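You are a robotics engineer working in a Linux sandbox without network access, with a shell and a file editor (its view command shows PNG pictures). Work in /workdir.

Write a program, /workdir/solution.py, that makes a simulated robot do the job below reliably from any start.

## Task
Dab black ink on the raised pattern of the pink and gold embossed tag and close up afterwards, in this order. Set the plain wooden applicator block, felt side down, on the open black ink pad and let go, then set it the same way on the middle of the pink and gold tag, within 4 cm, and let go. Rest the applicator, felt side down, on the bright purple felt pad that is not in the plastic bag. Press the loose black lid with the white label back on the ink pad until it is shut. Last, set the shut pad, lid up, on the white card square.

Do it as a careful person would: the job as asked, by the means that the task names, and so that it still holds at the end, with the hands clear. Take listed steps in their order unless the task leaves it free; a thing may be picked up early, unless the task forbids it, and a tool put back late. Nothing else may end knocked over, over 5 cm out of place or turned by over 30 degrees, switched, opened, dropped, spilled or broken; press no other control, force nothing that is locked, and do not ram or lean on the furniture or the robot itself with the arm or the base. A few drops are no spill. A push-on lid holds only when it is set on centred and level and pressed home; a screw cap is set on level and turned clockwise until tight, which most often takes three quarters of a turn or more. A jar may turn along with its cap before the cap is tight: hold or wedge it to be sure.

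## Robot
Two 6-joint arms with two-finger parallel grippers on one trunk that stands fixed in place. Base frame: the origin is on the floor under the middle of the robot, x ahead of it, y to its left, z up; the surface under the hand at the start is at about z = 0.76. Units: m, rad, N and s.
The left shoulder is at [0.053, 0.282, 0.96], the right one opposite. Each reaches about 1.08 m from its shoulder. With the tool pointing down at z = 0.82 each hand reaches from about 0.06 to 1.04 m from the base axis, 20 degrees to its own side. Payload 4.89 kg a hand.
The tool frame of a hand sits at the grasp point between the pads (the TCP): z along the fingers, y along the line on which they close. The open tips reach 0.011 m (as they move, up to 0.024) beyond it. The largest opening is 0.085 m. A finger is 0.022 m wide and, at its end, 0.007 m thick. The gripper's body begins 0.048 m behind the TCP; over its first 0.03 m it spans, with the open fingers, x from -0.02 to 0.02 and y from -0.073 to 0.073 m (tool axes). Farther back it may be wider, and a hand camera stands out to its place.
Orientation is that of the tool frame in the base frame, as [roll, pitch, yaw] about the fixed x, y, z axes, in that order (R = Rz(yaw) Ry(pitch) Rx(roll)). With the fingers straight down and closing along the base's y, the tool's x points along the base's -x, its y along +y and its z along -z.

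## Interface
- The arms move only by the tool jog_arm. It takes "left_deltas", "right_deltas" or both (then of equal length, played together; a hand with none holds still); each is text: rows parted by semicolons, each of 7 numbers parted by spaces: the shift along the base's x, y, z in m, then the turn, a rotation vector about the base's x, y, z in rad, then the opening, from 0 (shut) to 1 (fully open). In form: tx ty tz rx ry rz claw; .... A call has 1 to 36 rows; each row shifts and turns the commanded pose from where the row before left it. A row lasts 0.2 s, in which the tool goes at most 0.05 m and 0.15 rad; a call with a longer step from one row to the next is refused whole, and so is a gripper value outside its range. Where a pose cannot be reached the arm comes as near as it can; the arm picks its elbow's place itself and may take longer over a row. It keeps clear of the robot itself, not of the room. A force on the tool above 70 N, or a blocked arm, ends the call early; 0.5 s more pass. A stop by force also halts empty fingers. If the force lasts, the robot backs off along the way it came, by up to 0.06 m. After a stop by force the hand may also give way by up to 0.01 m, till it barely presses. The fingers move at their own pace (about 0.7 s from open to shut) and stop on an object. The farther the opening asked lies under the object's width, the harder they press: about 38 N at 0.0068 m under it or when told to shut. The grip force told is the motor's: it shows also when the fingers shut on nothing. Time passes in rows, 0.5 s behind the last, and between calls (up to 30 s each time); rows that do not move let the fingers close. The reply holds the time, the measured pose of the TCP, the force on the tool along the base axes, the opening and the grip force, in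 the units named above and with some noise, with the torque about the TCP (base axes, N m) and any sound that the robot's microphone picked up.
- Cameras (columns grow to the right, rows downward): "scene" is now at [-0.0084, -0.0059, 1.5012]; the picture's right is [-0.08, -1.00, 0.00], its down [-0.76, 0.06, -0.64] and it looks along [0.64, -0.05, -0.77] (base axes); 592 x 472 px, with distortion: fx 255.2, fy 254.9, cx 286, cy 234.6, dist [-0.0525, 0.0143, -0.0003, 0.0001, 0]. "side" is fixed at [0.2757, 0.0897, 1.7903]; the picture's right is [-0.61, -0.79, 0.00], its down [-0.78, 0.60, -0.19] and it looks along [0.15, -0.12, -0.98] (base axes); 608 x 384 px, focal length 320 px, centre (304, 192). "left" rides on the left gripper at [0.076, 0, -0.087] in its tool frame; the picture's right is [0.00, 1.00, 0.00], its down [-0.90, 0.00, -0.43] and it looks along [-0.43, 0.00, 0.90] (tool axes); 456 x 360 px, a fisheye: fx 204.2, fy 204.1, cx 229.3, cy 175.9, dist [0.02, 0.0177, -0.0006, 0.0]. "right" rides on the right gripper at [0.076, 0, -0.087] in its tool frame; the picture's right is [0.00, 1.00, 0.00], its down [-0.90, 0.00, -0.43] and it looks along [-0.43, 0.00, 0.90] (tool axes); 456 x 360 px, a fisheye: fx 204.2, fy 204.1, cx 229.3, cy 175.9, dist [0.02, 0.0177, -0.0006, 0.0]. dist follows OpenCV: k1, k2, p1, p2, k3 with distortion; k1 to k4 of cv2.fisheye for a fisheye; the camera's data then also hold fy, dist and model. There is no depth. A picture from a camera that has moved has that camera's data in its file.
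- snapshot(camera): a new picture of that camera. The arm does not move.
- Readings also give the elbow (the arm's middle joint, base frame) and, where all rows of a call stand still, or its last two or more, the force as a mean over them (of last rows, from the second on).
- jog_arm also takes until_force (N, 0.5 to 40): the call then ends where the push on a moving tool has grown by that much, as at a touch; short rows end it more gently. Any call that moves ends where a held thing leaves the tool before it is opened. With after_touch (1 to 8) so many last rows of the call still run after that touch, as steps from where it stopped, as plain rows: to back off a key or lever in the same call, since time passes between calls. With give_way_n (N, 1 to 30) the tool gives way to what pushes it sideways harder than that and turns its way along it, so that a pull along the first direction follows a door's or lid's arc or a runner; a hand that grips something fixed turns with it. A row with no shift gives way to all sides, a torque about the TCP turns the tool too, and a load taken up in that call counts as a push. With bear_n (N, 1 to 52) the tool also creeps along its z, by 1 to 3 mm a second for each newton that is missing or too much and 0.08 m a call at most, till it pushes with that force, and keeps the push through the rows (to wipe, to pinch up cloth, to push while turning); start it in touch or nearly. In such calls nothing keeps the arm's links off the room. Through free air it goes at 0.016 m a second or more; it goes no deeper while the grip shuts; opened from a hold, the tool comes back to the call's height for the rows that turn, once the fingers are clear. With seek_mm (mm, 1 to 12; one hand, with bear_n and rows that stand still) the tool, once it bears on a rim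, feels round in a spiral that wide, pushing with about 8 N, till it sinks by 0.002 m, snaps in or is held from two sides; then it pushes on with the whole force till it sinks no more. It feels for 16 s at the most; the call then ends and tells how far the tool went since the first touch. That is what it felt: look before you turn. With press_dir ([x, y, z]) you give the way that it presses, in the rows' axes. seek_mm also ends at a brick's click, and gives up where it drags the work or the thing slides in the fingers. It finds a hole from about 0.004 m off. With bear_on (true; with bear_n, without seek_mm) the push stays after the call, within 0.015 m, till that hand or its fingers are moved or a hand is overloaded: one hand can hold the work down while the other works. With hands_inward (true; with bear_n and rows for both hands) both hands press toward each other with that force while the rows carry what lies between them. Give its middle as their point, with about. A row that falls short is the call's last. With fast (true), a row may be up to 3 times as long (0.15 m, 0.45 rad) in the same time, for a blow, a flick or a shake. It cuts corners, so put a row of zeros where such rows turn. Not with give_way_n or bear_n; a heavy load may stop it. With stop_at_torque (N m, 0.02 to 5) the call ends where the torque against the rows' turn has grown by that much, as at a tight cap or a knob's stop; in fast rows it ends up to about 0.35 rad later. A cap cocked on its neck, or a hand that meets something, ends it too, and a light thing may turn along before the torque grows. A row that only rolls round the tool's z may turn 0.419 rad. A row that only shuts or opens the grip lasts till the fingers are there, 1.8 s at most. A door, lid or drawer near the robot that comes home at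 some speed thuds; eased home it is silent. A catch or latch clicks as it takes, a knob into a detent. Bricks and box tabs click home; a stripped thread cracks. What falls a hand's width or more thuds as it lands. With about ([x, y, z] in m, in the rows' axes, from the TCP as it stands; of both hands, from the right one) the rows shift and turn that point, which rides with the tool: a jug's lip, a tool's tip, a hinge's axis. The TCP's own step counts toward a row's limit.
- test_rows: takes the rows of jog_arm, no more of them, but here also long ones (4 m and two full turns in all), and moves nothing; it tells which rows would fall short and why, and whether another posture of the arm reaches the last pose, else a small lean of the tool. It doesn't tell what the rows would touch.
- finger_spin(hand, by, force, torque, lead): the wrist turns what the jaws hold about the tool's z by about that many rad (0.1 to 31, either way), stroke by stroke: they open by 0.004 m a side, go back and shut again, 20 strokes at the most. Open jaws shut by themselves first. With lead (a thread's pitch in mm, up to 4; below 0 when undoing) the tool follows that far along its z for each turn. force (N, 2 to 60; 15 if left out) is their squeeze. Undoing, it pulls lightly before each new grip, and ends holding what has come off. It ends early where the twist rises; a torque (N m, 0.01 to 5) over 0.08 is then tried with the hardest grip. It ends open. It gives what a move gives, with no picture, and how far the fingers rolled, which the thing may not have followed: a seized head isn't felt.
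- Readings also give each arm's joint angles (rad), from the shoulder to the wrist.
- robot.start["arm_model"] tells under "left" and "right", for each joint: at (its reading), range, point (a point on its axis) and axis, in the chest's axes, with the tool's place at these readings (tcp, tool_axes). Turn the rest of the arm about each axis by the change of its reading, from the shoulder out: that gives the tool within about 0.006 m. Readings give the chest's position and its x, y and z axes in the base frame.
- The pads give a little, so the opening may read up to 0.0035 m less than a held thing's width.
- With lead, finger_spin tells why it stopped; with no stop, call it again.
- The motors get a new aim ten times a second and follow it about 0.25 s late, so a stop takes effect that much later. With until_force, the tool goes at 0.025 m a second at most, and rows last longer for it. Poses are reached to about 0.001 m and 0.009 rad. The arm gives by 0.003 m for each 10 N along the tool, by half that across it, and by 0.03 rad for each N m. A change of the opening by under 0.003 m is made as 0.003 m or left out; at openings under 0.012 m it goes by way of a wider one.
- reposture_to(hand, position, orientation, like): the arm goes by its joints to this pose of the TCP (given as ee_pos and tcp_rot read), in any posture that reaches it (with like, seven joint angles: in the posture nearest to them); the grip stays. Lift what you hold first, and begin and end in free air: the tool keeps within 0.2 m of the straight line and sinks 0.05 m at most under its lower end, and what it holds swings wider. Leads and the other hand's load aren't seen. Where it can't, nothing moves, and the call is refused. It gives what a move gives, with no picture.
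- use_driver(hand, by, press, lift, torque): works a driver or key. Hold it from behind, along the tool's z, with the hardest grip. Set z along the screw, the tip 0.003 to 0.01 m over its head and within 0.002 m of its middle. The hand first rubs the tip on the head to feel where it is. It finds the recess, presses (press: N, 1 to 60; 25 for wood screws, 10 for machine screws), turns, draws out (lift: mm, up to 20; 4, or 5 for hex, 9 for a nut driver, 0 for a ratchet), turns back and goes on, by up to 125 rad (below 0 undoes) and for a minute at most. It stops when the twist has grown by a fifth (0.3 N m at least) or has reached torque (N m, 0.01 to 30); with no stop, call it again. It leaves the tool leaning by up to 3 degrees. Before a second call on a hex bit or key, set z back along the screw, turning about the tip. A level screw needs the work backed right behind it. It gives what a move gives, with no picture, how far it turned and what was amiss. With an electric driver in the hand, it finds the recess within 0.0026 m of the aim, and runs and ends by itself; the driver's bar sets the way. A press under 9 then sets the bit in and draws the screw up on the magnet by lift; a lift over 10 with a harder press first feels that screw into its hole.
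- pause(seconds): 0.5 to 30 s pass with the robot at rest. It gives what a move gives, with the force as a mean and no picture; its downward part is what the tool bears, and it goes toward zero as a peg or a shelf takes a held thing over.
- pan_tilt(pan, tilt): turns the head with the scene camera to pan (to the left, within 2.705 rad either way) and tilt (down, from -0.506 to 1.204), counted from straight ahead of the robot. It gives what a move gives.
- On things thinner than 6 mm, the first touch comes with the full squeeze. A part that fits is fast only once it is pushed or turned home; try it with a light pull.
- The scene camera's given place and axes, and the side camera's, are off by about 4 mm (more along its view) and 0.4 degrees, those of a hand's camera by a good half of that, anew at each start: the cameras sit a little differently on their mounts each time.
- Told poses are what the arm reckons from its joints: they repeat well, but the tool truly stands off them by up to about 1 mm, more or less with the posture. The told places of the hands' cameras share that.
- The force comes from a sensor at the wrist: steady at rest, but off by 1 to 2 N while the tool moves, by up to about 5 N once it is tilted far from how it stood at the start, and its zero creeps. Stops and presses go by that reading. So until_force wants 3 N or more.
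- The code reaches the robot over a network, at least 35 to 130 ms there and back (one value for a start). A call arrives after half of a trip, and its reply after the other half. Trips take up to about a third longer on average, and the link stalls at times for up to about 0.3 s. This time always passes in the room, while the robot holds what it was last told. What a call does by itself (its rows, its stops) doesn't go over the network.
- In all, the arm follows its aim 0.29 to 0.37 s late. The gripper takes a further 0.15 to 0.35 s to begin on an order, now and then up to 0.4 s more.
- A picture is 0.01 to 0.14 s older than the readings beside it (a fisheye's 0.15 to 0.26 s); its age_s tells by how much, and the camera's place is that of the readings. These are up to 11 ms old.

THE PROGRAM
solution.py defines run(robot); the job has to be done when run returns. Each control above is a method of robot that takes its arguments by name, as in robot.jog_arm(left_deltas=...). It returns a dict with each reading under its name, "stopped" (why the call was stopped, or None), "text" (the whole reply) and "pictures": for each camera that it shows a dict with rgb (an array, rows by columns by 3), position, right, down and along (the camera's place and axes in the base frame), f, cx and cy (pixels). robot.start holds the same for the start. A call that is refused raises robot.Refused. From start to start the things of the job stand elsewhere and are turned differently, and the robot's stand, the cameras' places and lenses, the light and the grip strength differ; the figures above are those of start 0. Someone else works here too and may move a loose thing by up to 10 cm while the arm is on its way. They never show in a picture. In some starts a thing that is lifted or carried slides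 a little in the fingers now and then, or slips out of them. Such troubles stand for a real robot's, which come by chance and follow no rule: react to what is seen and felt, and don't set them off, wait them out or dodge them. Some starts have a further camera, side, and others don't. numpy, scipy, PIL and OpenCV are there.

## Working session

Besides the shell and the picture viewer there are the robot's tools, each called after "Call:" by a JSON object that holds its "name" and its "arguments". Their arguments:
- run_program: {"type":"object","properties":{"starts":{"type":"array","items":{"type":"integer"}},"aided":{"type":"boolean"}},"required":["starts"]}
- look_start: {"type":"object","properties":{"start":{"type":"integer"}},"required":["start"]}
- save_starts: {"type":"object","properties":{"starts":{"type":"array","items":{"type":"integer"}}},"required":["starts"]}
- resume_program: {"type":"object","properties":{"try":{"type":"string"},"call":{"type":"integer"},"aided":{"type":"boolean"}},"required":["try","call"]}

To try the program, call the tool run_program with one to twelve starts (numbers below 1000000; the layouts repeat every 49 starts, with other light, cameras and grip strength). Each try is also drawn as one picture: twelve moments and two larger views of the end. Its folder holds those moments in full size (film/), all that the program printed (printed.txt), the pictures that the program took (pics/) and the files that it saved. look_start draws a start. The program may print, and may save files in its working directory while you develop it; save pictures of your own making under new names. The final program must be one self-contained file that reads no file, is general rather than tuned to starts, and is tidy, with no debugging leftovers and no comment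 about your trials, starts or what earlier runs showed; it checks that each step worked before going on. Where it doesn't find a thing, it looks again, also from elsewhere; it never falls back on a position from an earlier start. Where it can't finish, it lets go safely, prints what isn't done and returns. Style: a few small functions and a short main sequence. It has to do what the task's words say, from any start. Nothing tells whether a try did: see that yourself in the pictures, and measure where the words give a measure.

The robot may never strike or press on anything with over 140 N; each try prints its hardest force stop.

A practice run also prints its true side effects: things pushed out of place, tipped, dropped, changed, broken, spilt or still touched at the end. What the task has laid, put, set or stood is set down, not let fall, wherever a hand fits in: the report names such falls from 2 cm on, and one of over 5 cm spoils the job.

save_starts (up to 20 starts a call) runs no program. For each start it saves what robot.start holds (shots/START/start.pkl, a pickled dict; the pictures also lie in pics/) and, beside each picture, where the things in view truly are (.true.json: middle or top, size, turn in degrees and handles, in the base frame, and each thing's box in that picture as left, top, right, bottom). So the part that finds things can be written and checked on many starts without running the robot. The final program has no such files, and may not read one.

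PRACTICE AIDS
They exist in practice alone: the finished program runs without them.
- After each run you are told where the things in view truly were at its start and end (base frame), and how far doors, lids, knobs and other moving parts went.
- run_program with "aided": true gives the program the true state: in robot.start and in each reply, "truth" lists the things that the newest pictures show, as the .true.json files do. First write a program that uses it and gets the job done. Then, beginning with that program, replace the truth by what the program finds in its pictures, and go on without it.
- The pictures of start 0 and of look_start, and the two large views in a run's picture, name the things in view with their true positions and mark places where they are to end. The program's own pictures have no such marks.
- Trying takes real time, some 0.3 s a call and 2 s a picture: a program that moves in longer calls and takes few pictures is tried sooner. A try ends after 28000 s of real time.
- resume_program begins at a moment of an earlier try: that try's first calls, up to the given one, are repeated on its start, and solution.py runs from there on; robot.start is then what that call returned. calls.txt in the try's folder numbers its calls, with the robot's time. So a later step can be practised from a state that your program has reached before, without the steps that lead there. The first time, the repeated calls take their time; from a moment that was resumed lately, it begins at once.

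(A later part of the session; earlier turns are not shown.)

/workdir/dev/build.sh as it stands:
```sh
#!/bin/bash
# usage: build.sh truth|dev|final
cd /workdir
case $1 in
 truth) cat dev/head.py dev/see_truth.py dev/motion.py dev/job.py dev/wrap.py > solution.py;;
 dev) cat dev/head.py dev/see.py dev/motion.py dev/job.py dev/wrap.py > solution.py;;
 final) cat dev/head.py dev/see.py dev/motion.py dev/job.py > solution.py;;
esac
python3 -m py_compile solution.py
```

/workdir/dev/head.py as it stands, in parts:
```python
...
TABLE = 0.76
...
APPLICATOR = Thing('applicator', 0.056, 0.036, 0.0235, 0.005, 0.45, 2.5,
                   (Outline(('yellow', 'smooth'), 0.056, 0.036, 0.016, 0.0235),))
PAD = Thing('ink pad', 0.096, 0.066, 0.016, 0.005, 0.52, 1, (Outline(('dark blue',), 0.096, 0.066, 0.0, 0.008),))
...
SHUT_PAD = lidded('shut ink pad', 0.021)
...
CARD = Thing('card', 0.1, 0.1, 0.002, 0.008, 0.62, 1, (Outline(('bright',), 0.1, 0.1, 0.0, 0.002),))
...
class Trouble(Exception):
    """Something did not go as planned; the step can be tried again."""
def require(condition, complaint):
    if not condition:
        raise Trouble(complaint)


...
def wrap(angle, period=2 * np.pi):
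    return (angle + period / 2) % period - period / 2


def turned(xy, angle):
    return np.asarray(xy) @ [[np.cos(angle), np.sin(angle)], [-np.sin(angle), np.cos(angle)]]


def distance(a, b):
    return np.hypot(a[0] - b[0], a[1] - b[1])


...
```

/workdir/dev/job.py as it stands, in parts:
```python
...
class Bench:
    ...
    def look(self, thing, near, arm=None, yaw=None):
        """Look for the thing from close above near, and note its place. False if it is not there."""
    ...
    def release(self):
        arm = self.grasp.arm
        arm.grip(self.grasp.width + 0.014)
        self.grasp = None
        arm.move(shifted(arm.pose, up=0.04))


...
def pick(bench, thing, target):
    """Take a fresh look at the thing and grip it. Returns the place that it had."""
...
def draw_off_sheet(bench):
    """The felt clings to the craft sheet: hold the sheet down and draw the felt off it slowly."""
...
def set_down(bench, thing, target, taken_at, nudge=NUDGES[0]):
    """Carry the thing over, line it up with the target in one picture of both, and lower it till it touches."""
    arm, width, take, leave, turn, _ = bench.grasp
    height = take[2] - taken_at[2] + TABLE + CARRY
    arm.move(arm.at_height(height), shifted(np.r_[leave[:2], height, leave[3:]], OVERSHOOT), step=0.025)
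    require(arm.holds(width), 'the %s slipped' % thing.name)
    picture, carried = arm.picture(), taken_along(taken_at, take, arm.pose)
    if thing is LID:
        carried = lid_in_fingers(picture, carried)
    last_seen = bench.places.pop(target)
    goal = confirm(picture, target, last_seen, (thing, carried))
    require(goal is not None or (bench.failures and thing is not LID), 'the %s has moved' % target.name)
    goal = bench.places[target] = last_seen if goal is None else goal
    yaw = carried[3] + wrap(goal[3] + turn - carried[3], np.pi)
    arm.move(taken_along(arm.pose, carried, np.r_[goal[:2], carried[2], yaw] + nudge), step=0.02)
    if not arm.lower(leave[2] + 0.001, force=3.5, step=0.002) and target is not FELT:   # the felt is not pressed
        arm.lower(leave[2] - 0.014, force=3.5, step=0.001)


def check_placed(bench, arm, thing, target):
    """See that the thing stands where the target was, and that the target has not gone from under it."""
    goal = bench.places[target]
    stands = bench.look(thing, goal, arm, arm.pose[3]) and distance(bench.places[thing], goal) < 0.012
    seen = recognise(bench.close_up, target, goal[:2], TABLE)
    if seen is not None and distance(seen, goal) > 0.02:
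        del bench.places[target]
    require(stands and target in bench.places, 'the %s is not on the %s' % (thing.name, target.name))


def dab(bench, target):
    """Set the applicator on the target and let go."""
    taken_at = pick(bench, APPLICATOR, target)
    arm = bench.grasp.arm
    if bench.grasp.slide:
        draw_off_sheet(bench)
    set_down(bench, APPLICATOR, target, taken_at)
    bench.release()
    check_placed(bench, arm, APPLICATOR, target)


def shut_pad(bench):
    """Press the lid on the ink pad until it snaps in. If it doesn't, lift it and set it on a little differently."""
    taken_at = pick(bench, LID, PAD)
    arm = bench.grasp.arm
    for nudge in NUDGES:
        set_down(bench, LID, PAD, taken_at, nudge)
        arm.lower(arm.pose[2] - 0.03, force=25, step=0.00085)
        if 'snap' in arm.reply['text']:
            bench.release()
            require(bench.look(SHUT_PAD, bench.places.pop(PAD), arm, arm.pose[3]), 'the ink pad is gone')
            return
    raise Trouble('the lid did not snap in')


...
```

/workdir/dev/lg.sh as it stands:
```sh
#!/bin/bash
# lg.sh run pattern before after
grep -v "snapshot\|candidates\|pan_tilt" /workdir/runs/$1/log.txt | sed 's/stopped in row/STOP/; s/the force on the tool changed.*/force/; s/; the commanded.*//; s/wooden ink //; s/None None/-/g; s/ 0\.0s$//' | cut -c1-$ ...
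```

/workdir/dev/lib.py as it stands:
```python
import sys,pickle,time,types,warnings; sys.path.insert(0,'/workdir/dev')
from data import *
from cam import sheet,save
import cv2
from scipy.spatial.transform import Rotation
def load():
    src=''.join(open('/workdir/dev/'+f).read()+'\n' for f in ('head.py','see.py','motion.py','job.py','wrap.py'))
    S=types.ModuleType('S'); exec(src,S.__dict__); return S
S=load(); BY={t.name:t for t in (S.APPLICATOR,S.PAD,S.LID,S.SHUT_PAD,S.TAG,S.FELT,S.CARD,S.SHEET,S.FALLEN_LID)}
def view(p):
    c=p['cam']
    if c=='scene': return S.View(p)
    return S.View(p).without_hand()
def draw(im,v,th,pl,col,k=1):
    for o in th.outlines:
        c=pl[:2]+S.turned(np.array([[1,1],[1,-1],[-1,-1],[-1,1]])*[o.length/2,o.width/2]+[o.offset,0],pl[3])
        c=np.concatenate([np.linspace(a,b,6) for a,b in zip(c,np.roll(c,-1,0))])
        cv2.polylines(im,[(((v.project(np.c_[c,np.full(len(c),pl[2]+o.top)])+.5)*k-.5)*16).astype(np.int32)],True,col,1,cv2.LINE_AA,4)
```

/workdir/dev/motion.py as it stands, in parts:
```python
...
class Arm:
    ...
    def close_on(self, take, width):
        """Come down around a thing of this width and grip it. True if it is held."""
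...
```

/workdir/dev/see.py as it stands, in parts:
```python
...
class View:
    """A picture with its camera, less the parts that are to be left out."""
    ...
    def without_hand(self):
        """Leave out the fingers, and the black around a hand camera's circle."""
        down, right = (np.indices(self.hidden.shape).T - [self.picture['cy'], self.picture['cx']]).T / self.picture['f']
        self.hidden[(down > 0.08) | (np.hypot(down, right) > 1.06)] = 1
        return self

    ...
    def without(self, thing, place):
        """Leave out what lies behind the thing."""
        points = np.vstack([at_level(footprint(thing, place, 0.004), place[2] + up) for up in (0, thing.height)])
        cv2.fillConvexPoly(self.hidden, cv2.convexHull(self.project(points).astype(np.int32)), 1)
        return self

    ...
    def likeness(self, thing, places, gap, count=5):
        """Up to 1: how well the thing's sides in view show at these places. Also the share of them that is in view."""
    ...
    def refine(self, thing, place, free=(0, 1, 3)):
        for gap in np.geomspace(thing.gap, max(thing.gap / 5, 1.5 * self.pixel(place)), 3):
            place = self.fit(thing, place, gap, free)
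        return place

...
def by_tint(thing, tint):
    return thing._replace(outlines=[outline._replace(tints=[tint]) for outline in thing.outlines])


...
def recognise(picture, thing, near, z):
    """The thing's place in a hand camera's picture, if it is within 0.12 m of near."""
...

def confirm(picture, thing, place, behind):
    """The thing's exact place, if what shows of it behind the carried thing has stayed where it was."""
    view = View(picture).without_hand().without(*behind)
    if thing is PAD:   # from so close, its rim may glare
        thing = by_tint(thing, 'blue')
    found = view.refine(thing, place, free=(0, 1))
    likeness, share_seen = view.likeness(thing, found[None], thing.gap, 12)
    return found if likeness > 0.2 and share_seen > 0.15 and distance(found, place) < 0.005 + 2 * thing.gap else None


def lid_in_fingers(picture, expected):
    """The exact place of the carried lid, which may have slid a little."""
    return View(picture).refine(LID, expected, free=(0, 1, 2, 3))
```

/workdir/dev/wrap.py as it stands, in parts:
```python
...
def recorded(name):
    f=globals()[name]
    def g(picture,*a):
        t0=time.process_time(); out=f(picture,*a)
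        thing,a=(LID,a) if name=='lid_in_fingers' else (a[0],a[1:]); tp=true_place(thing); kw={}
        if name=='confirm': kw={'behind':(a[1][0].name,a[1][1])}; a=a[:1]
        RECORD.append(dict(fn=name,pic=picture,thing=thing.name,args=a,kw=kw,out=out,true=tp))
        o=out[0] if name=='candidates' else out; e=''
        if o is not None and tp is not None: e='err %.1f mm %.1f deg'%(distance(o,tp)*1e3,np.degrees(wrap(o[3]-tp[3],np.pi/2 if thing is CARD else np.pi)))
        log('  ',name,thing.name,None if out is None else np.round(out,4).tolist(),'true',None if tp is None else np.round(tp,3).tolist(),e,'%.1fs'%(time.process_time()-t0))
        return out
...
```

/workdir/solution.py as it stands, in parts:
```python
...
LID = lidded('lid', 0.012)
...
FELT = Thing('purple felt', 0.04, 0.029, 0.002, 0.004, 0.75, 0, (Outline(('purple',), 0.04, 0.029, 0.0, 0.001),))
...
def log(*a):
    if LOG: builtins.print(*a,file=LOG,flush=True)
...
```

```bash
cd /workdir/dev; M=1 W=170 ./lg.sh 053_start235 "PLAN lid ink pad" 0 130 | grep -v "^[0-9]* r [0-9]*  t\|3.5 t" 
```

```text
   PLAN lid ink pad right 0.066 [ 0.468 -0.051  0.78   1.565  0.   ] [ 0.559 -0.31   0.796 -0.347  0.   ] 0.0 None 3.6s
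   recognise ink pad [0.5548, -0.3062, 0.76, 2.7966] true [0.557, -0.308, 0.76, -0.349] err 2.8 mm 0.2 deg 0.3s
   recognise lid [0.469, -0.0527, 0.76, 4.7105] true [0.47, -0.05, 0.76, -1.571] err 2.9 mm -0.1 deg 1.8s
   PLAN lid ink pad right 0.066 [ 0.469 -0.053  0.78   1.569  0.   ] [ 0.555 -0.306  0.796 -0.345  0.   ] 0.0 None
64 r 7 5 t 158.3 [0.4693, -0.0524, 0.7801] [89.8 -0.2] [-0.2, -0.4, 0.4] 0.0799
   MOVED ink pad lid [0.47, -0.05, 0.766] -90.0 -> [0.581, -0.315, 0.801] 161.0 0 None
   lid_in_fingers lid [0.5808, -0.3147, 0.7924, 2.7971] true [0.581, -0.315, 0.795, 2.81] err 0.4 mm -0.7 deg 0.2s
   confirm ink pad [0.5565, -0.3059, 0.76, 2.7966] true [0.557, -0.308, 0.76, -0.349] err 2.2 mm 0.2 deg 0.1s
   MOVED ink pad lid [0.581, -0.315, 0.801] 161.0 -> [0.556, -0.306, 0.801] 161.0 0 None
   MOVED ink pad lid [0.556, -0.306, 0.801] 161.0 -> [0.556, -0.306, 0.783] 161.0 0 None
   MOVED ink pad lid [0.556, -0.306, 0.783] 161.0 -> [0.556, -0.306, 0.777] 161.0 0 None
71 r 36 25 t 176.9 [0.5554, -0.3055, 0.785] [-19.6  -0. ] [0.2, 0.9, 2.2] 0.0659 STOP 22 (right hand): force
   MOVED ink pad lid [0.557, -0.306, 0.777] 161.0 -> [0.58, -0.314, 0.807] 161.0 0 None
   lid_in_fingers lid [0.5793, -0.3137, 0.7984, 2.7971] true [0.58, -0.314, 0.8, 2.81] err 0.7 mm -0.7 deg 0.2s
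   confirm ink pad [0.5558, -0.3052, 0.76, 2.7966] true [0.557, -0.306, 0.76, -0.297] err 1.5 mm -2.8 deg 0.1s
   MOVED ink pad lid [0.58, -0.314, 0.807] 161.0 -> [0.558, -0.306, 0.807] 161.0 0 None
   MOVED ink pad lid [0.558, -0.306, 0.807] 161.0 -> [0.558, -0.306, 0.789] 161.0 0 None
   MOVED ink pad lid [0.558, -0.306, 0.789] 161.0 -> [0.558, -0.306, 0.777] 161.0 0 None
77 r 36 25 t 190.4 [0.5571, -0.3058, 0.7846] [-19.5  -0.1] [-0.1, 0.0, 2.5] 0.0659 STOP 15 (right hand): force
   MOVED ink pad lid [0.558, -0.306, 0.777] 161.0 -> [0.58, -0.315, 0.807] 161.0 0 None
   lid_in_fingers lid [0.5792, -0.3142, 0.799, 2.7973] true [0.58, -0.315, 0.801, 2.81] err 1.1 mm -0.7 deg 0.1s
   confirm ink pad [0.5576, -0.3061, 0.76, 2.7966] true [0.558, -0.306, 0.76, -0.297] err 0.5 mm -2.8 deg
   MOVED ink pad lid [0.58, -0.315, 0.807] 161.0 -> [0.557, -0.307, 0.807] 161.0 0 None
   MOVED ink pad lid [0.557, -0.307, 0.807] 161.0 -> [0.557, -0.307, 0.789] 161.0 0 None
   MOVED ink pad lid [0.557, -0.307, 0.789] 161.0 -> [0.557, -0.307, 0.777] 161.0 0 None
83 r 36 25 t 204.1 [0.5563, -0.3067, 0.7832] [-19.5  -0.1] [0.2, 0.4, 0.8] 0.0662 STOP 17 (right hand): force
   MOVED black ink pad [0.558, -0.307, 0.768] -18.0 -> [0.57, -0.31, 0.768] -23.0 0 None
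   MOVED ink pad lid [0.558, -0.307, 0.776] 161.0 -> [0.58, -0.315, 0.807] 161.0 0 None
   lid_in_fingers lid [0.5796, -0.3144, 0.7988, 2.7976] true [0.58, -0.315, 0.801, 2.81] err 0.7 mm -0.7 deg 0.2s
   confirm ink pad [0.5695, -0.308, 0.76, 2.7966] true [0.57, -0.31, 0.76, -0.401] err 2.0 mm 3.2 deg 0.1s
   MOVED ink pad lid [0.58, -0.315, 0.807] 161.0 -> [0.57, -0.307, 0.807] 161.0 0 None
   MOVED ink pad lid [0.57, -0.307, 0.807] 161.0 -> [0.57, -0.307, 0.79] 161.0 0 None
   MOVED ink pad lid [0.57, -0.307, 0.79] 161.0 -> [0.57, -0.307, 0.778] 161.0 0 None
89 r 36 25 t 217.1 [0.5688, -0.306, 0.7847] [-19.8   0.4] [-0.1, 0.6, 2.3] 0.0659 STOP 14 (right hand): force
   MOVED ink pad lid [0.57, -0.307, 0.777] 160.0 -> [0.58, -0.315, 0.807] 160.0 0 None
   lid_in_fingers lid [0.5801, -0.3144, 0.7987, 2.7943] true [0.58, -0.315, 0.801, 2.793] err 0.6 mm 0.1 deg 0.2s
   confirm ink pad [0.5697, -0.3077, 0.76, 2.7966] true [0.57, -0.31, 0.76, -0.401] err 2.4 mm 3.2 deg
   MOVED ink pad lid [0.58, -0.315, 0.807] 160.0 -> [0.57, -0.309, 0.807] 160.0 0 None
   MOVED ink pad lid [0.57, -0.309, 0.807] 160.0 -> [0.569, -0.309, 0.789] 160.0 0 None
   MOVED ink pad lid [0.569, -0.309, 0.789] 160.0 -> [0.57, -0.31, 0.778] 160.0 0 None
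95 r 36 25 t 230.2 [0.5689, -0.3092, 0.7849] [-19.8  -0.1] [-0.3, 0.4, 2.7] 0.0659 STOP 15 (right hand): force
   MOVED ink pad lid [0.57, -0.31, 0.777] 160.0 -> [0.58, -0.315, 0.807] 160.0 0 None
   lid_in_fingers lid [0.5796, -0.314, 0.7986, 2.7935] true [0.58, -0.315, 0.801, 2.793] err 1.0 mm 0.1 deg 0.2s
   confirm ink pad [0.5702, -0.3074, 0.76, 2.7966] true [0.57, -0.31, 0.76, -0.401] err 2.6 mm 3.2 deg
   MOVED ink pad lid [0.58, -0.315, 0.807] 160.0 -> [0.571, -0.308, 0.807] 162.0 0 None
   MOVED ink pad lid [0.571, -0.308, 0.807] 162.0 -> [0.57, -0.308, 0.789] 162.0 0 None
   MOVED ink pad lid [0.57, -0.308, 0.789] 162.0 -> [0.571, -0.309, 0.778] 162.0 0 None
101 r 36 25 t 243.5 [0.5699, -0.3075, 0.785] [-18.2  -0.1] [0.2, 0.0, 2.4] 0.0659 STOP 15 (right hand): force
   MOVED ink pad lid [0.571, -0.308, 0.778] 162.0 -> [0.58, -0.315, 0.807] 160.0 0 None
   lid_in_fingers lid [0.5796, -0.3143, 0.7984, 2.7931] true [0.58, -0.315, 0.801, 2.793] err 0.8 mm 0.0 deg 0.1s
   confirm ink pad [0.5705, -0.3061, 0.76, 2.7966] true [0.571, -0.308, 0.76, -0.401] err 1.9 mm 3.2 deg
   MOVED ink pad lid [0.58, -0.315, 0.807] 160.0 -> [0.571, -0.307, 0.807] 159.0 0 None
   MOVED ink pad lid [0.571, -0.307, 0.807] 159.0 -> [0.571, -0.307, 0.789] 159.0 0 None
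   MOVED ink pad lid [0.571, -0.307, 0.789] 159.0 -> [0.571, -0.307, 0.778] 159.0 0 None
107 r 36 25 t 256.4 [0.5703, -0.3065, 0.7846] [-20.8  -0.3] [-0.1, 0.3, 2.4] 0.0659 STOP 15 (right hand): force
PRINT Could not shut the ink pad: the lid did not snap in
   MOVED ink pad lid [0.572, -0.307, 0.777] 159.0 -> [0.469, -0.051, 0.79] -90.0 0 None
109 r 10 4 t 262.8 [0.4692, -0.0523, 0.7776] [90.2 -0.1] [0.4, 0.0, 0.7] 0.0659 STOP 9 (right hand): force
   MOVED ink pad lid [0.469, -0.051, 0.79] -90.0 -> [0.469, -0.051, 0.77] -90.0 0 None
   MOVED ink pad lid [0.469, -0.051, 0.77] -90.0 -> [0.469, -0.051, 0.766] -90.0 0 None
   recognise fallen lid None true [0.469, -0.051, 0.76, -1.571]  0.4s
   recognise fallen lid None true [0.469, -0.051, 0.76, -1.571]  0.4s
   recognise ink pad [0.5682, -0.3067, 0.76, 2.7373] true [0.571, -0.307, 0.76, -0.401] err 2.8 mm -0.2 deg 0.3s
   recognise lid [0.4673, -0.0517, 0.76, 4.7146] true [0.469, -0.051, 0.76, -1.571] err 1.9 mm 0.1 deg 2.1s
   PLAN lid ink pad right 0.066 [ 0.467 -0.052  0.78   1.573  0.   ] [ 0.568 -0.307  0.796 -0.404  0.   ] 0.0 None 3.6s
   recognise ink pad [0.5689, -0.3054, 0.76, 2.7374] true [0.571, -0.307, 0.76, -0.401] err 2.6 mm -0.2 deg 0.2s
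   recognise lid [0.4687, -0.0536, 0.76, 4.7115] true [0.469, -0.051, 0.76, -1.571] err 2.6 mm -0.1 deg 1.6s
   PLAN lid ink pad right 0.066 [ 0.469 -0.054  0.78   1.57   0.   ] [ 0.569 -0.305  0.796 -0.404  0.   ] 0.0 None
128 r 7 5 t 302.5 [0.4692, -0.0533, 0.7802] [90.3 -0.2] [-0.5, 0.0, 0.2] 0.0799
   MOVED ink pad lid [0.469, -0.051, 0.766] -90.0 -> [0.594, -0.316, 0.801] 157.0 0 None
   lid_in_fingers lid [0.594, -0.315, 0.7931, 2.7385] true [0.594, -0.316, 0.795, 2.74] err 1.0 mm -0.1 deg 0.1s
   confirm ink pad [0.571, -0.305, 0.76, 2.7374] true [0.571, -0.307, 0.76, -0.401] err 2.0 mm -0.2 deg
   MOVED ink pad lid [0.594, -0.316, 0.801] 157.0 -> [0.572, -0.306, 0.802] 157.0 0 None
   MOVED ink pad lid [0.572, -0.306, 0.802] 157.0 -> [0.571, -0.306, 0.783] 157.0 0 None
   MOVED ink pad lid [0.571, -0.306, 0.783] 157.0 -> [0.572, -0.306, 0.776] 157.0 0 None
135 r 36 25 t 321.2 [0.5701, -0.3049, 0.7834] [-23.2  -0. ] [-0.6, 0.6, 1.4] 0.0659 heard: snap STOP 21 (right hand): force
   recognise shut ink pad [0.5699, -0.3045, 0.76, 2.7333] true [0.571, -0.306, 0.76, -0.401] err 1.8 mm -0.4 deg 1.8s
   recognise card [0.3562, -0.2588, 0.76, 2.72] true [0.359, -0.258, 0.76, 2.723] err 2.9 mm -0.2 deg 0.2s
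   PLAN shut ink pad card right 0.066 [ 0.57  -0.304  0.789 -0.408  0.   ] [ 0.356 -0.259  0.791  1.149  0.   ] 1.57 None 0.3s
```

```bash
cd /workdir/dev; cat > t_c3.py <<'E'
import sys,types,pickle,numpy as np,cv2,glob,warnings
warnings.simplefilter('ignore'); np.set_printoptions(suppress=True,precision=2,linewidth=170)
from multiprocessing import Pool
src=''.join(open('/workdir/dev/'+f).read() for f in ('head.py','see.py'))
S=types.ModuleType('S'); exec(src,S.__dict__)
def one(f):
    out=[]
    try: R=pickle.load(open(f,'rb'))
    except Exception: return out
    for i,r in enumerate(R):
        if r['fn']=='confirm' and r['thing']=='ink pad' and r.get('kw',{}).get('behind') and r['kw']['behind'][0]=='lid' and r['true'] is not None and R[i-1]['fn']=='lid_in_fingers':
            lid=S.lid_in_fingers(r['pic'],R[i-1]['args'][0]); lt=R[i-1]['true']; p=r['args'][0]; t=r['true']
            if S.distance(p,t)>0.015 or S.distance(lid,lt)>0.01: continue
            v=S.View(r['pic']).without_hand().without(S.LID,lid); row=[]
            head=np.arctan2(-r['pic']['right'][0],-r['pic']['right'][1])*-1
            head=np.arctan2(r['pic']['right'][0],-r['pic']['right'][1])
            for tint,free in (('dark blue',(0,1)),('blue',(0,1)),('blue',(0,1,3))):
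                q=v.refine(S.by_tint(S.PAD,tint),p,free=free)
                e=S.turned((q[:2]-t[:2])-(lid[:2]-lt[:2]),-head)*1e3
                row+=[*e,np.degrees(S.wrap((q[3]-t[3])-(lid[3]-lt[3]),np.pi))]
            out.append((f.split('/')[-2],r['pic']['n'],np.array(row)))
    return out
with Pool(8) as P: rows=sum(P.map(one,sorted(glob.glob('/workdir/runs/*/record.pkl'))),[])
print(len(rows)); seen=set(); A=[]
for n,c,r in rows:
    if n not in seen: A.append(r)
    if np.abs(r).max()>1.5: print(n,c,r)
    seen.add(n)
A=np.array(A); print(len(A)); print(A.mean(0)); print(A.std(0))
E
timeout 550 python3 t_c3.py
```

```text
66
025_start150 76 [-0.68 -0.61  0.32 -0.66  2.18  0.32 -0.69  3.07 -1.04]
025_start150 81 [-1.16  2.    0.31 -1.13  2.56  0.31 -1.14  2.69 -1.06]
025_start150 86 [-1.28  0.34 -0.54 -1.24  3.72 -0.54 -1.05  4.23 -2.17]
025_start150 91 [-0.37  2.53 -0.67 -0.36  2.55 -0.67 -0.43  0.49 -1.17]
025_start150 96 [-0.34  1.4  -0.55 -0.34  1.4  -0.55 -0.35  1.96 -1.22]
038_start210 64 [-0.14 -2.3   0.12 -0.14 -2.3   0.12 -0.43 -1.37 -0.69]
042_start212 75 [-0.21  1.31 -0.17 -0.21  1.3  -0.17 -0.21  1.53 -0.74]
042_start219 73 [-0.61 -1.51  0.61 -0.61 -1.51  0.61 -0.42  0.16 -1.12]
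045_start225 76 [ 0.83  0.77  0.1   0.83  0.77  0.1   0.51  2.09 -1.65]
053_start235 67 [ 0.95  0.04  0.97  0.94 -1.58  0.97  0.93 -1.43  0.91]
053_start235 73 [ 1.06 -0.31 -2.03  0.69 -0.3  -2.03  0.84  0.27  0.32]
053_start235 79 [-0.4   0.51 -2.04 -0.62  0.73 -2.04 -0.59  1.75  0.45]
053_start235 85 [ 0.6  -3.22  3.94  0.58 -1.29  3.94  0.33 -0.76  0.13]
053_start235 91 [ 0.97 -2.78  3.13  0.95 -1.56  3.13  0.53 -0.79 -0.67]
053_start235 97 [ 0.03 -1.74  3.18  0.   -1.79  3.18 -0.14 -1.22 -0.43]
053_start235 103 [ 0.53 -1.08  3.2   0.49 -1.09  3.2   0.3  -0.77 -0.4 ]
053_start236 75 [ 0.85 -0.23  0.21  0.85 -0.23  0.21  0.35  1.17 -2.5 ]
053_start243 78 [ 0.1  -0.02 -0.06  0.1  -0.02 -0.06  0.17  1.08 -1.89]
053_start248 74 [-1.27  1.45  0.87 -1.27  1.45  0.87 -1.41  2.54 -0.29]
52
[-0.27  0.09  0.13 -0.28  0.12  0.13 -0.29  0.33 -0.15]
[0.51 0.66 0.38 0.51 0.76 0.38 0.48 0.88 0.74]
```

```bash
cd /workdir/dev; cat t_gone.py | head -40; cat > t_c4.py <<'E'
import sys,types,pickle,numpy as np,cv2,glob,warnings
warnings.simplefilter('ignore'); np.set_printoptions(suppress=True,precision=2,linewidth=170)
from multiprocessing import Pool
src=''.join(open('/workdir/dev/'+f).read() for f in ('head.py','see.py'))
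S=types.ModuleType('S'); exec(src,S.__dict__)
BY={t.name:t for t in (S.APPLICATOR,S.LID,S.SHUT_PAD,S.PAD,S.TAG,S.FELT,S.CARD)}
def one(f):
    out=[]
    try: R=pickle.load(open(f,'rb'))
    except Exception: return out
    goal={}
    for i,r in enumerate(R):
        if r['fn'] in('confirm','recognise') and r['out'] is not None and not (i and R[i-1]['pic'] is r['pic'] and r['fn']=='recognise'): goal[r['thing']]=r['out']
        q=R[i-1]
        if i and r['fn']=='recognise' and q['fn']=='recognise' and q['pic']['n']==r['pic']['n'] and q['out'] is not None and r['thing'] in goal:
            th=BY[r['thing']]; p=goal[r['thing']]; th=S.by_tint(th,'blue') if th is S.PAD else th
            v=S.View(r['pic']).without_hand().without(BY[q['thing']],q['out'])
            g=v.refine(th,p,free=(0,1)); l,s=v.likeness(th,g[None],th.gap,12)
            fl=[]
            for d in (0.03,0.06,0.09):
              for a in range(4):
                pp=p+np.r_[S.turned([d,0],a*np.pi/2+d*40),0,0]; qq=v.refine(th,pp,free=(0,1)); ll,ss=v.likeness(th,qq[None],th.gap,12)
                fl.append(float(ll[0]) if S.distance(qq,pp)<0.005+2*th.gap else -1)
            out.append((r['thing'],round(float(l[0]),2),round(float(s[0]),2),round(S.distance(g,p)*1e3),f.split('/')[-2],r['pic']['n'],r['out'] is not None,fl))
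    return out
with Pool(8) as P: rows=sum(P.map(one,sorted(glob.glob('/workdir/runs/0[345]*/record.pkl'))),[])
for n in ('ink pad','tag','card','purple felt'):
    rr=sorted(r for r in rows if r[0]==n); print(n,len(rr),'recognised',sum(r[6] for r in rr),'share',np.percentile([r[2] for r in rr],[0,10,50,100]),'shift',max(r[3] for r in rr))
    for r in rr[:4]: print('  ',r[1:6])
    fl=np.concatenate([r[7] for r in rr]); print('  false>.2 %.2f >.3 %.2f >.4 %.2f'%((fl>.2).mean(),(fl>.3).mean(),(fl>.4).mean()))
E
timeout 570 python3 t_c4.py
```

```text
from lib import *
import collections
np.set_printoptions(suppress=True,linewidth=160,precision=2)
rng=np.random.default_rng(0); T=collections.defaultdict(list); F=collections.defaultdict(list)
for name,R in runs(*sys.argv[1:]):
    for r in R:
        if r['fn']!='confirm' or 'behind' not in r['kw'] or r['thing']=='lid': continue
        th=BY[r['thing']]; b=r['kw']['behind']; v=S.View(r['pic']).without_hand().without(BY[b[0]],b[1]); pl=r['args'][0]
        def sc(q):
            f=v.refine(th,q,free=(0,1)); l,s=v.likeness(th,f[None],th.gap,12); return l[0],s[0],S.distance(f,q)
        T[th.name].append(sc(pl))
        for _ in range(6):
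            a=rng.uniform(0,6.3); l,s,d=sc(pl+np.r_[rng.uniform(.03,.1)*np.array([np.cos(a),np.sin(a)]),0,0])
            if s>0.15 and d<0.015: F[th.name].append(l)
for k in T: print(k,len(T[k]),'true lik',np.sort(np.array(T[k])[:,0])[:4],'share',np.sort(np.array(T[k])[:,1])[:2],'moved',len(F[k]),np.sort(F[k])[::-1][:6])
ink pad 40 recognised 0 share [0.54 0.56 0.58 0.77] shift 6
   (0.77, 0.67, 1, '053_start237', 32)
   (0.82, 0.56, 6, '042_start212', 30)
   (0.83, 0.56, 1, '045_start231', 30)
   (0.87, 0.75, 1, '038_start208', 30)
  false>.2 0.06 >.3 0.03 >.4 0.01
tag 39 recognised 39 share [0.56 0.58 0.75 0.83] shift 17
   (0.47, 0.79, 1, '045_start230', 49)
   (0.47, 0.83, 0, '038_start210', 38)
   (0.52, 0.79, 2, '053_start238', 50)
   (0.52, 0.81, 1, '053_start241', 45)
  false>.2 0.07 >.3 0.06 >.4 0.05
card 39 recognised 1 share [0.06 0.1  0.25 0.29] shift 10
   (0.7, 0.17, 1, '045_start231', 112)
   (0.71, 0.25, 4, '053_start240', 120)
   (0.92, 0.25, 0, '038_start201', 117)
   (0.93, 0.1, 0, '038_start208', 116)
  false>.2 0.09 >.3 0.03 >.4 0.02
purple felt 39 recognised 0 share [0. 0. 0. 0.] shift 0
   (0.5, 0.0, 0, '038_start153', 61)
   (0.5, 0.0, 0, '038_start201', 62)
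   (0.5, 0.0, 0, '038_start203', 61)
   (0.5, 0.0, 0, '038_start204', 61)
  false>.2 0.10 >.3 0.10 >.4 0.10
```

```bash
cd /workdir/dev; python3 - <<'E'
s=open('see.py').read()
old=s[s.index("def confirm"):s.index("def lid_in_fingers")]
new='''def confirm(picture, thing, place, behind, least_share=0.15, free=(0, 1)):
    """The thing's exact place, if what shows of it behind another thing has stayed where it was."""
    view = View(picture).without_hand().without(*behind)
    found = view.refine(thing, place, free)
    shape = by_tint(thing, 'blue') if thing is PAD else thing   # from so close, its rim may glare
    likeness, share_seen = view.likeness(shape, found[None], thing.gap, 12)
    stayed = likeness > 0.25 and share_seen >= least_share and distance(found, place) < 0.005 + 2 * thing.gap
    return found if stayed else None


'''
s=s.replace(old,new); open('see.py','w').write(s)
s=open('job.py').read()
s=s.replace('''    goal = confirm(picture, target, last_seen, (thing, carried))
''','''    free = (0, 1, 3) if nudge.any() else (0, 1)   # a press that failed may have turned the ink pad
    goal = confirm(picture, target, last_seen, (thing, carried), free=free)
''')
old=s[s.index("def check_placed"):s.index("def shut_pad")]
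new='''def leave_on(bench, thing, target):
    """Let go, and see that the thing stands on the target. If that has gone from under it, take the thing again."""
    grasp, goal = bench.grasp, bench.places[target]
    arm, pose = grasp.arm, grasp.arm.pose
    bench.release()
    stands = bench.look(thing, goal, arm, pose[3]) and distance(bench.places[thing], goal) < 0.012
    require(stands, 'the %s is not on the %s' % (thing.name, target.name))
    seen = recognise(bench.close_up, target, goal[:2], TABLE)
    if seen is None:
        seen = confirm(bench.close_up, target, goal, (thing, bench.places[thing]), least_share=0)
    if (seen is None and bench.failures < 2) or (seen is not None and distance(seen, goal) > 0.02):
        del bench.places[thing], bench.places[target]
        bench.grasp = grasp
        arm.close_on(pose, grasp.width)
        raise Trouble('the %s has moved' % target.name)


def dab(bench, target):
    """Set the applicator on the target and let go."""
    taken_at = pick(bench, APPLICATOR, target)
    if bench.grasp.slide:
        draw_off_sheet(bench)
    set_down(bench, APPLICATOR, target, taken_at)
    leave_on(bench, APPLICATOR, target)


'''
s=s.replace(old,new)
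s=s.replace('''    bench.release()
    check_placed(bench, arm, SHUT_PAD, CARD)
''','''    leave_on(bench, SHUT_PAD, CARD)
''')
open('job.py','w').write(s)
s=open('wrap.py').read()
s=s.replace("def g(picture,*a):\n        t0=time.process_time(); out=f(picture,*a)","def g(picture,*a,**k):\n        t0=time.process_time(); out=f(picture,*a,**k)")
open('wrap.py','w').write(s)
E
cat > t_c5.py <<'E'
import sys,types,pickle,numpy as np,cv2,glob,warnings
warnings.simplefilter('ignore')
from multiprocessing import Pool
src=''.join(open('/workdir/dev/'+f).read() for f in ('head.py','see.py'))
S=types.ModuleType('S'); exec(src,S.__dict__)
BY={t.name:t for t in (S.APPLICATOR,S.LID,S.SHUT_PAD,S.PAD,S.TAG,S.FELT,S.CARD)}
def one(f):
    out=[]
    try: R=pickle.load(open(f,'rb'))
    except Exception: return out
    for r in R:
        if r['fn']=='confirm' and r.get('kw',{}).get('behind') and r['thing']!='lid' and r['true'] is not None and S.distance(r['args'][0],r['true'])<0.012:
            th=BY[r['thing']]; b=(BY[r['kw']['behind'][0]],r['kw']['behind'][1]); p=r['args'][0]
            v=S.View(r['pic']).without_hand().without(*b); q=v.refine(th,p,(0,1)); l,s=v.likeness(S.by_tint(th,'blue') if th is S.PAD else th,q[None],th.gap,12)
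            out.append((th.name,round(float(l[0]),2),round(float(s[0]),2),round(S.distance(p,q)*1e3),f.split('/')[-2],r['pic']['n']))
    return out
with Pool(8) as P: rows=sum(P.map(one,sorted(glob.glob('/workdir/runs/*/record.pkl'))),[])
for n in ('ink pad','tag','card','purple felt'):
    rr=sorted(r for r in rows if r[0]==n); print(n,len(rr),'min share',min(r[2] for r in rr),'max shift',max(r[3] for r in rr),[r[1:] for r in rr[:4]])
E
timeout 570 python3 t_c5.py
```

```text
ink pad 149 min share 0.29 max shift 9 [(0.26, 1.0, 8, '024_start177', 17), (0.37, 0.62, 5, '042_start212', 24), (0.47, 0.75, 2, '021_start128', 17), (0.55, 0.69, 1, '020_start58', 45)]
tag 71 min share 0.46 max shift 18 [(0.32, 0.69, 3, '020_start51', 42), (0.34, 0.6, 1, '024_start157', 32), (0.42, 0.58, 0, '045_start229', 42), (0.45, 0.75, 1, '038_start210', 32)]
card 65 min share 0.35 max shift 6 [(0.83, 0.38, 5, '021_start71', 120), (0.92, 0.38, 4, '023_start100', 105), (0.93, 0.38, 2, '038_start207', 90), (0.93, 0.38, 2, '045_start233', 94)]
purple felt 69 min share 0.5 max shift 8 [(0.9, 0.58, 2, '021_start61', 55), (0.91, 0.75, 1, '025_start155', 54), (0.91, 0.75, 2, '042_start211', 55), (0.91, 0.75, 2, '045_start228', 59)]
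```

```bash
cd /workdir/dev; python3 - <<'E'
s=open('see.py').read()
s=s.replace("likeness > 0.25 and share_seen","likeness > 0.2 and share_seen"); open('see.py','w').write(s)
s=open('job.py').read()
s=s.replace('''    if (seen is None and bench.failures < 2) or (seen is not None and distance(seen, goal) > 0.02):
''','''    in_doubt = seen is None and bench.failures < 2
    if in_doubt or (seen is not None and distance(seen, goal) > 0.02):
''')
open('job.py','w').write(s)
E
cat > exp_moved.py <<'E'

import os
_confirm, FAKED = confirm, set()
def confirm(picture, thing, place, behind, **k):
    out = _confirm(picture, thing, place, behind, **k)
    if out is not None and 'least_share' not in k and behind[0] is not LID and thing.name not in FAKED:
        FAKED.add(thing.name); rng = np.random.default_rng()
        far = rng.uniform(0.03, 0.08) if thing is not PAD else rng.uniform(0.08, 0.1)
        out = out + np.r_[turned([far, 0], rng.uniform(0, 6.28) if thing is not FELT else rng.uniform(2.6, 4.7)), 0, 0]
        log('PRINT FAKE', thing.name, round(far, 3))
    return out
E
./build.sh dev; cat exp_moved.py >> ../solution.py
```

```text
(no output)
```

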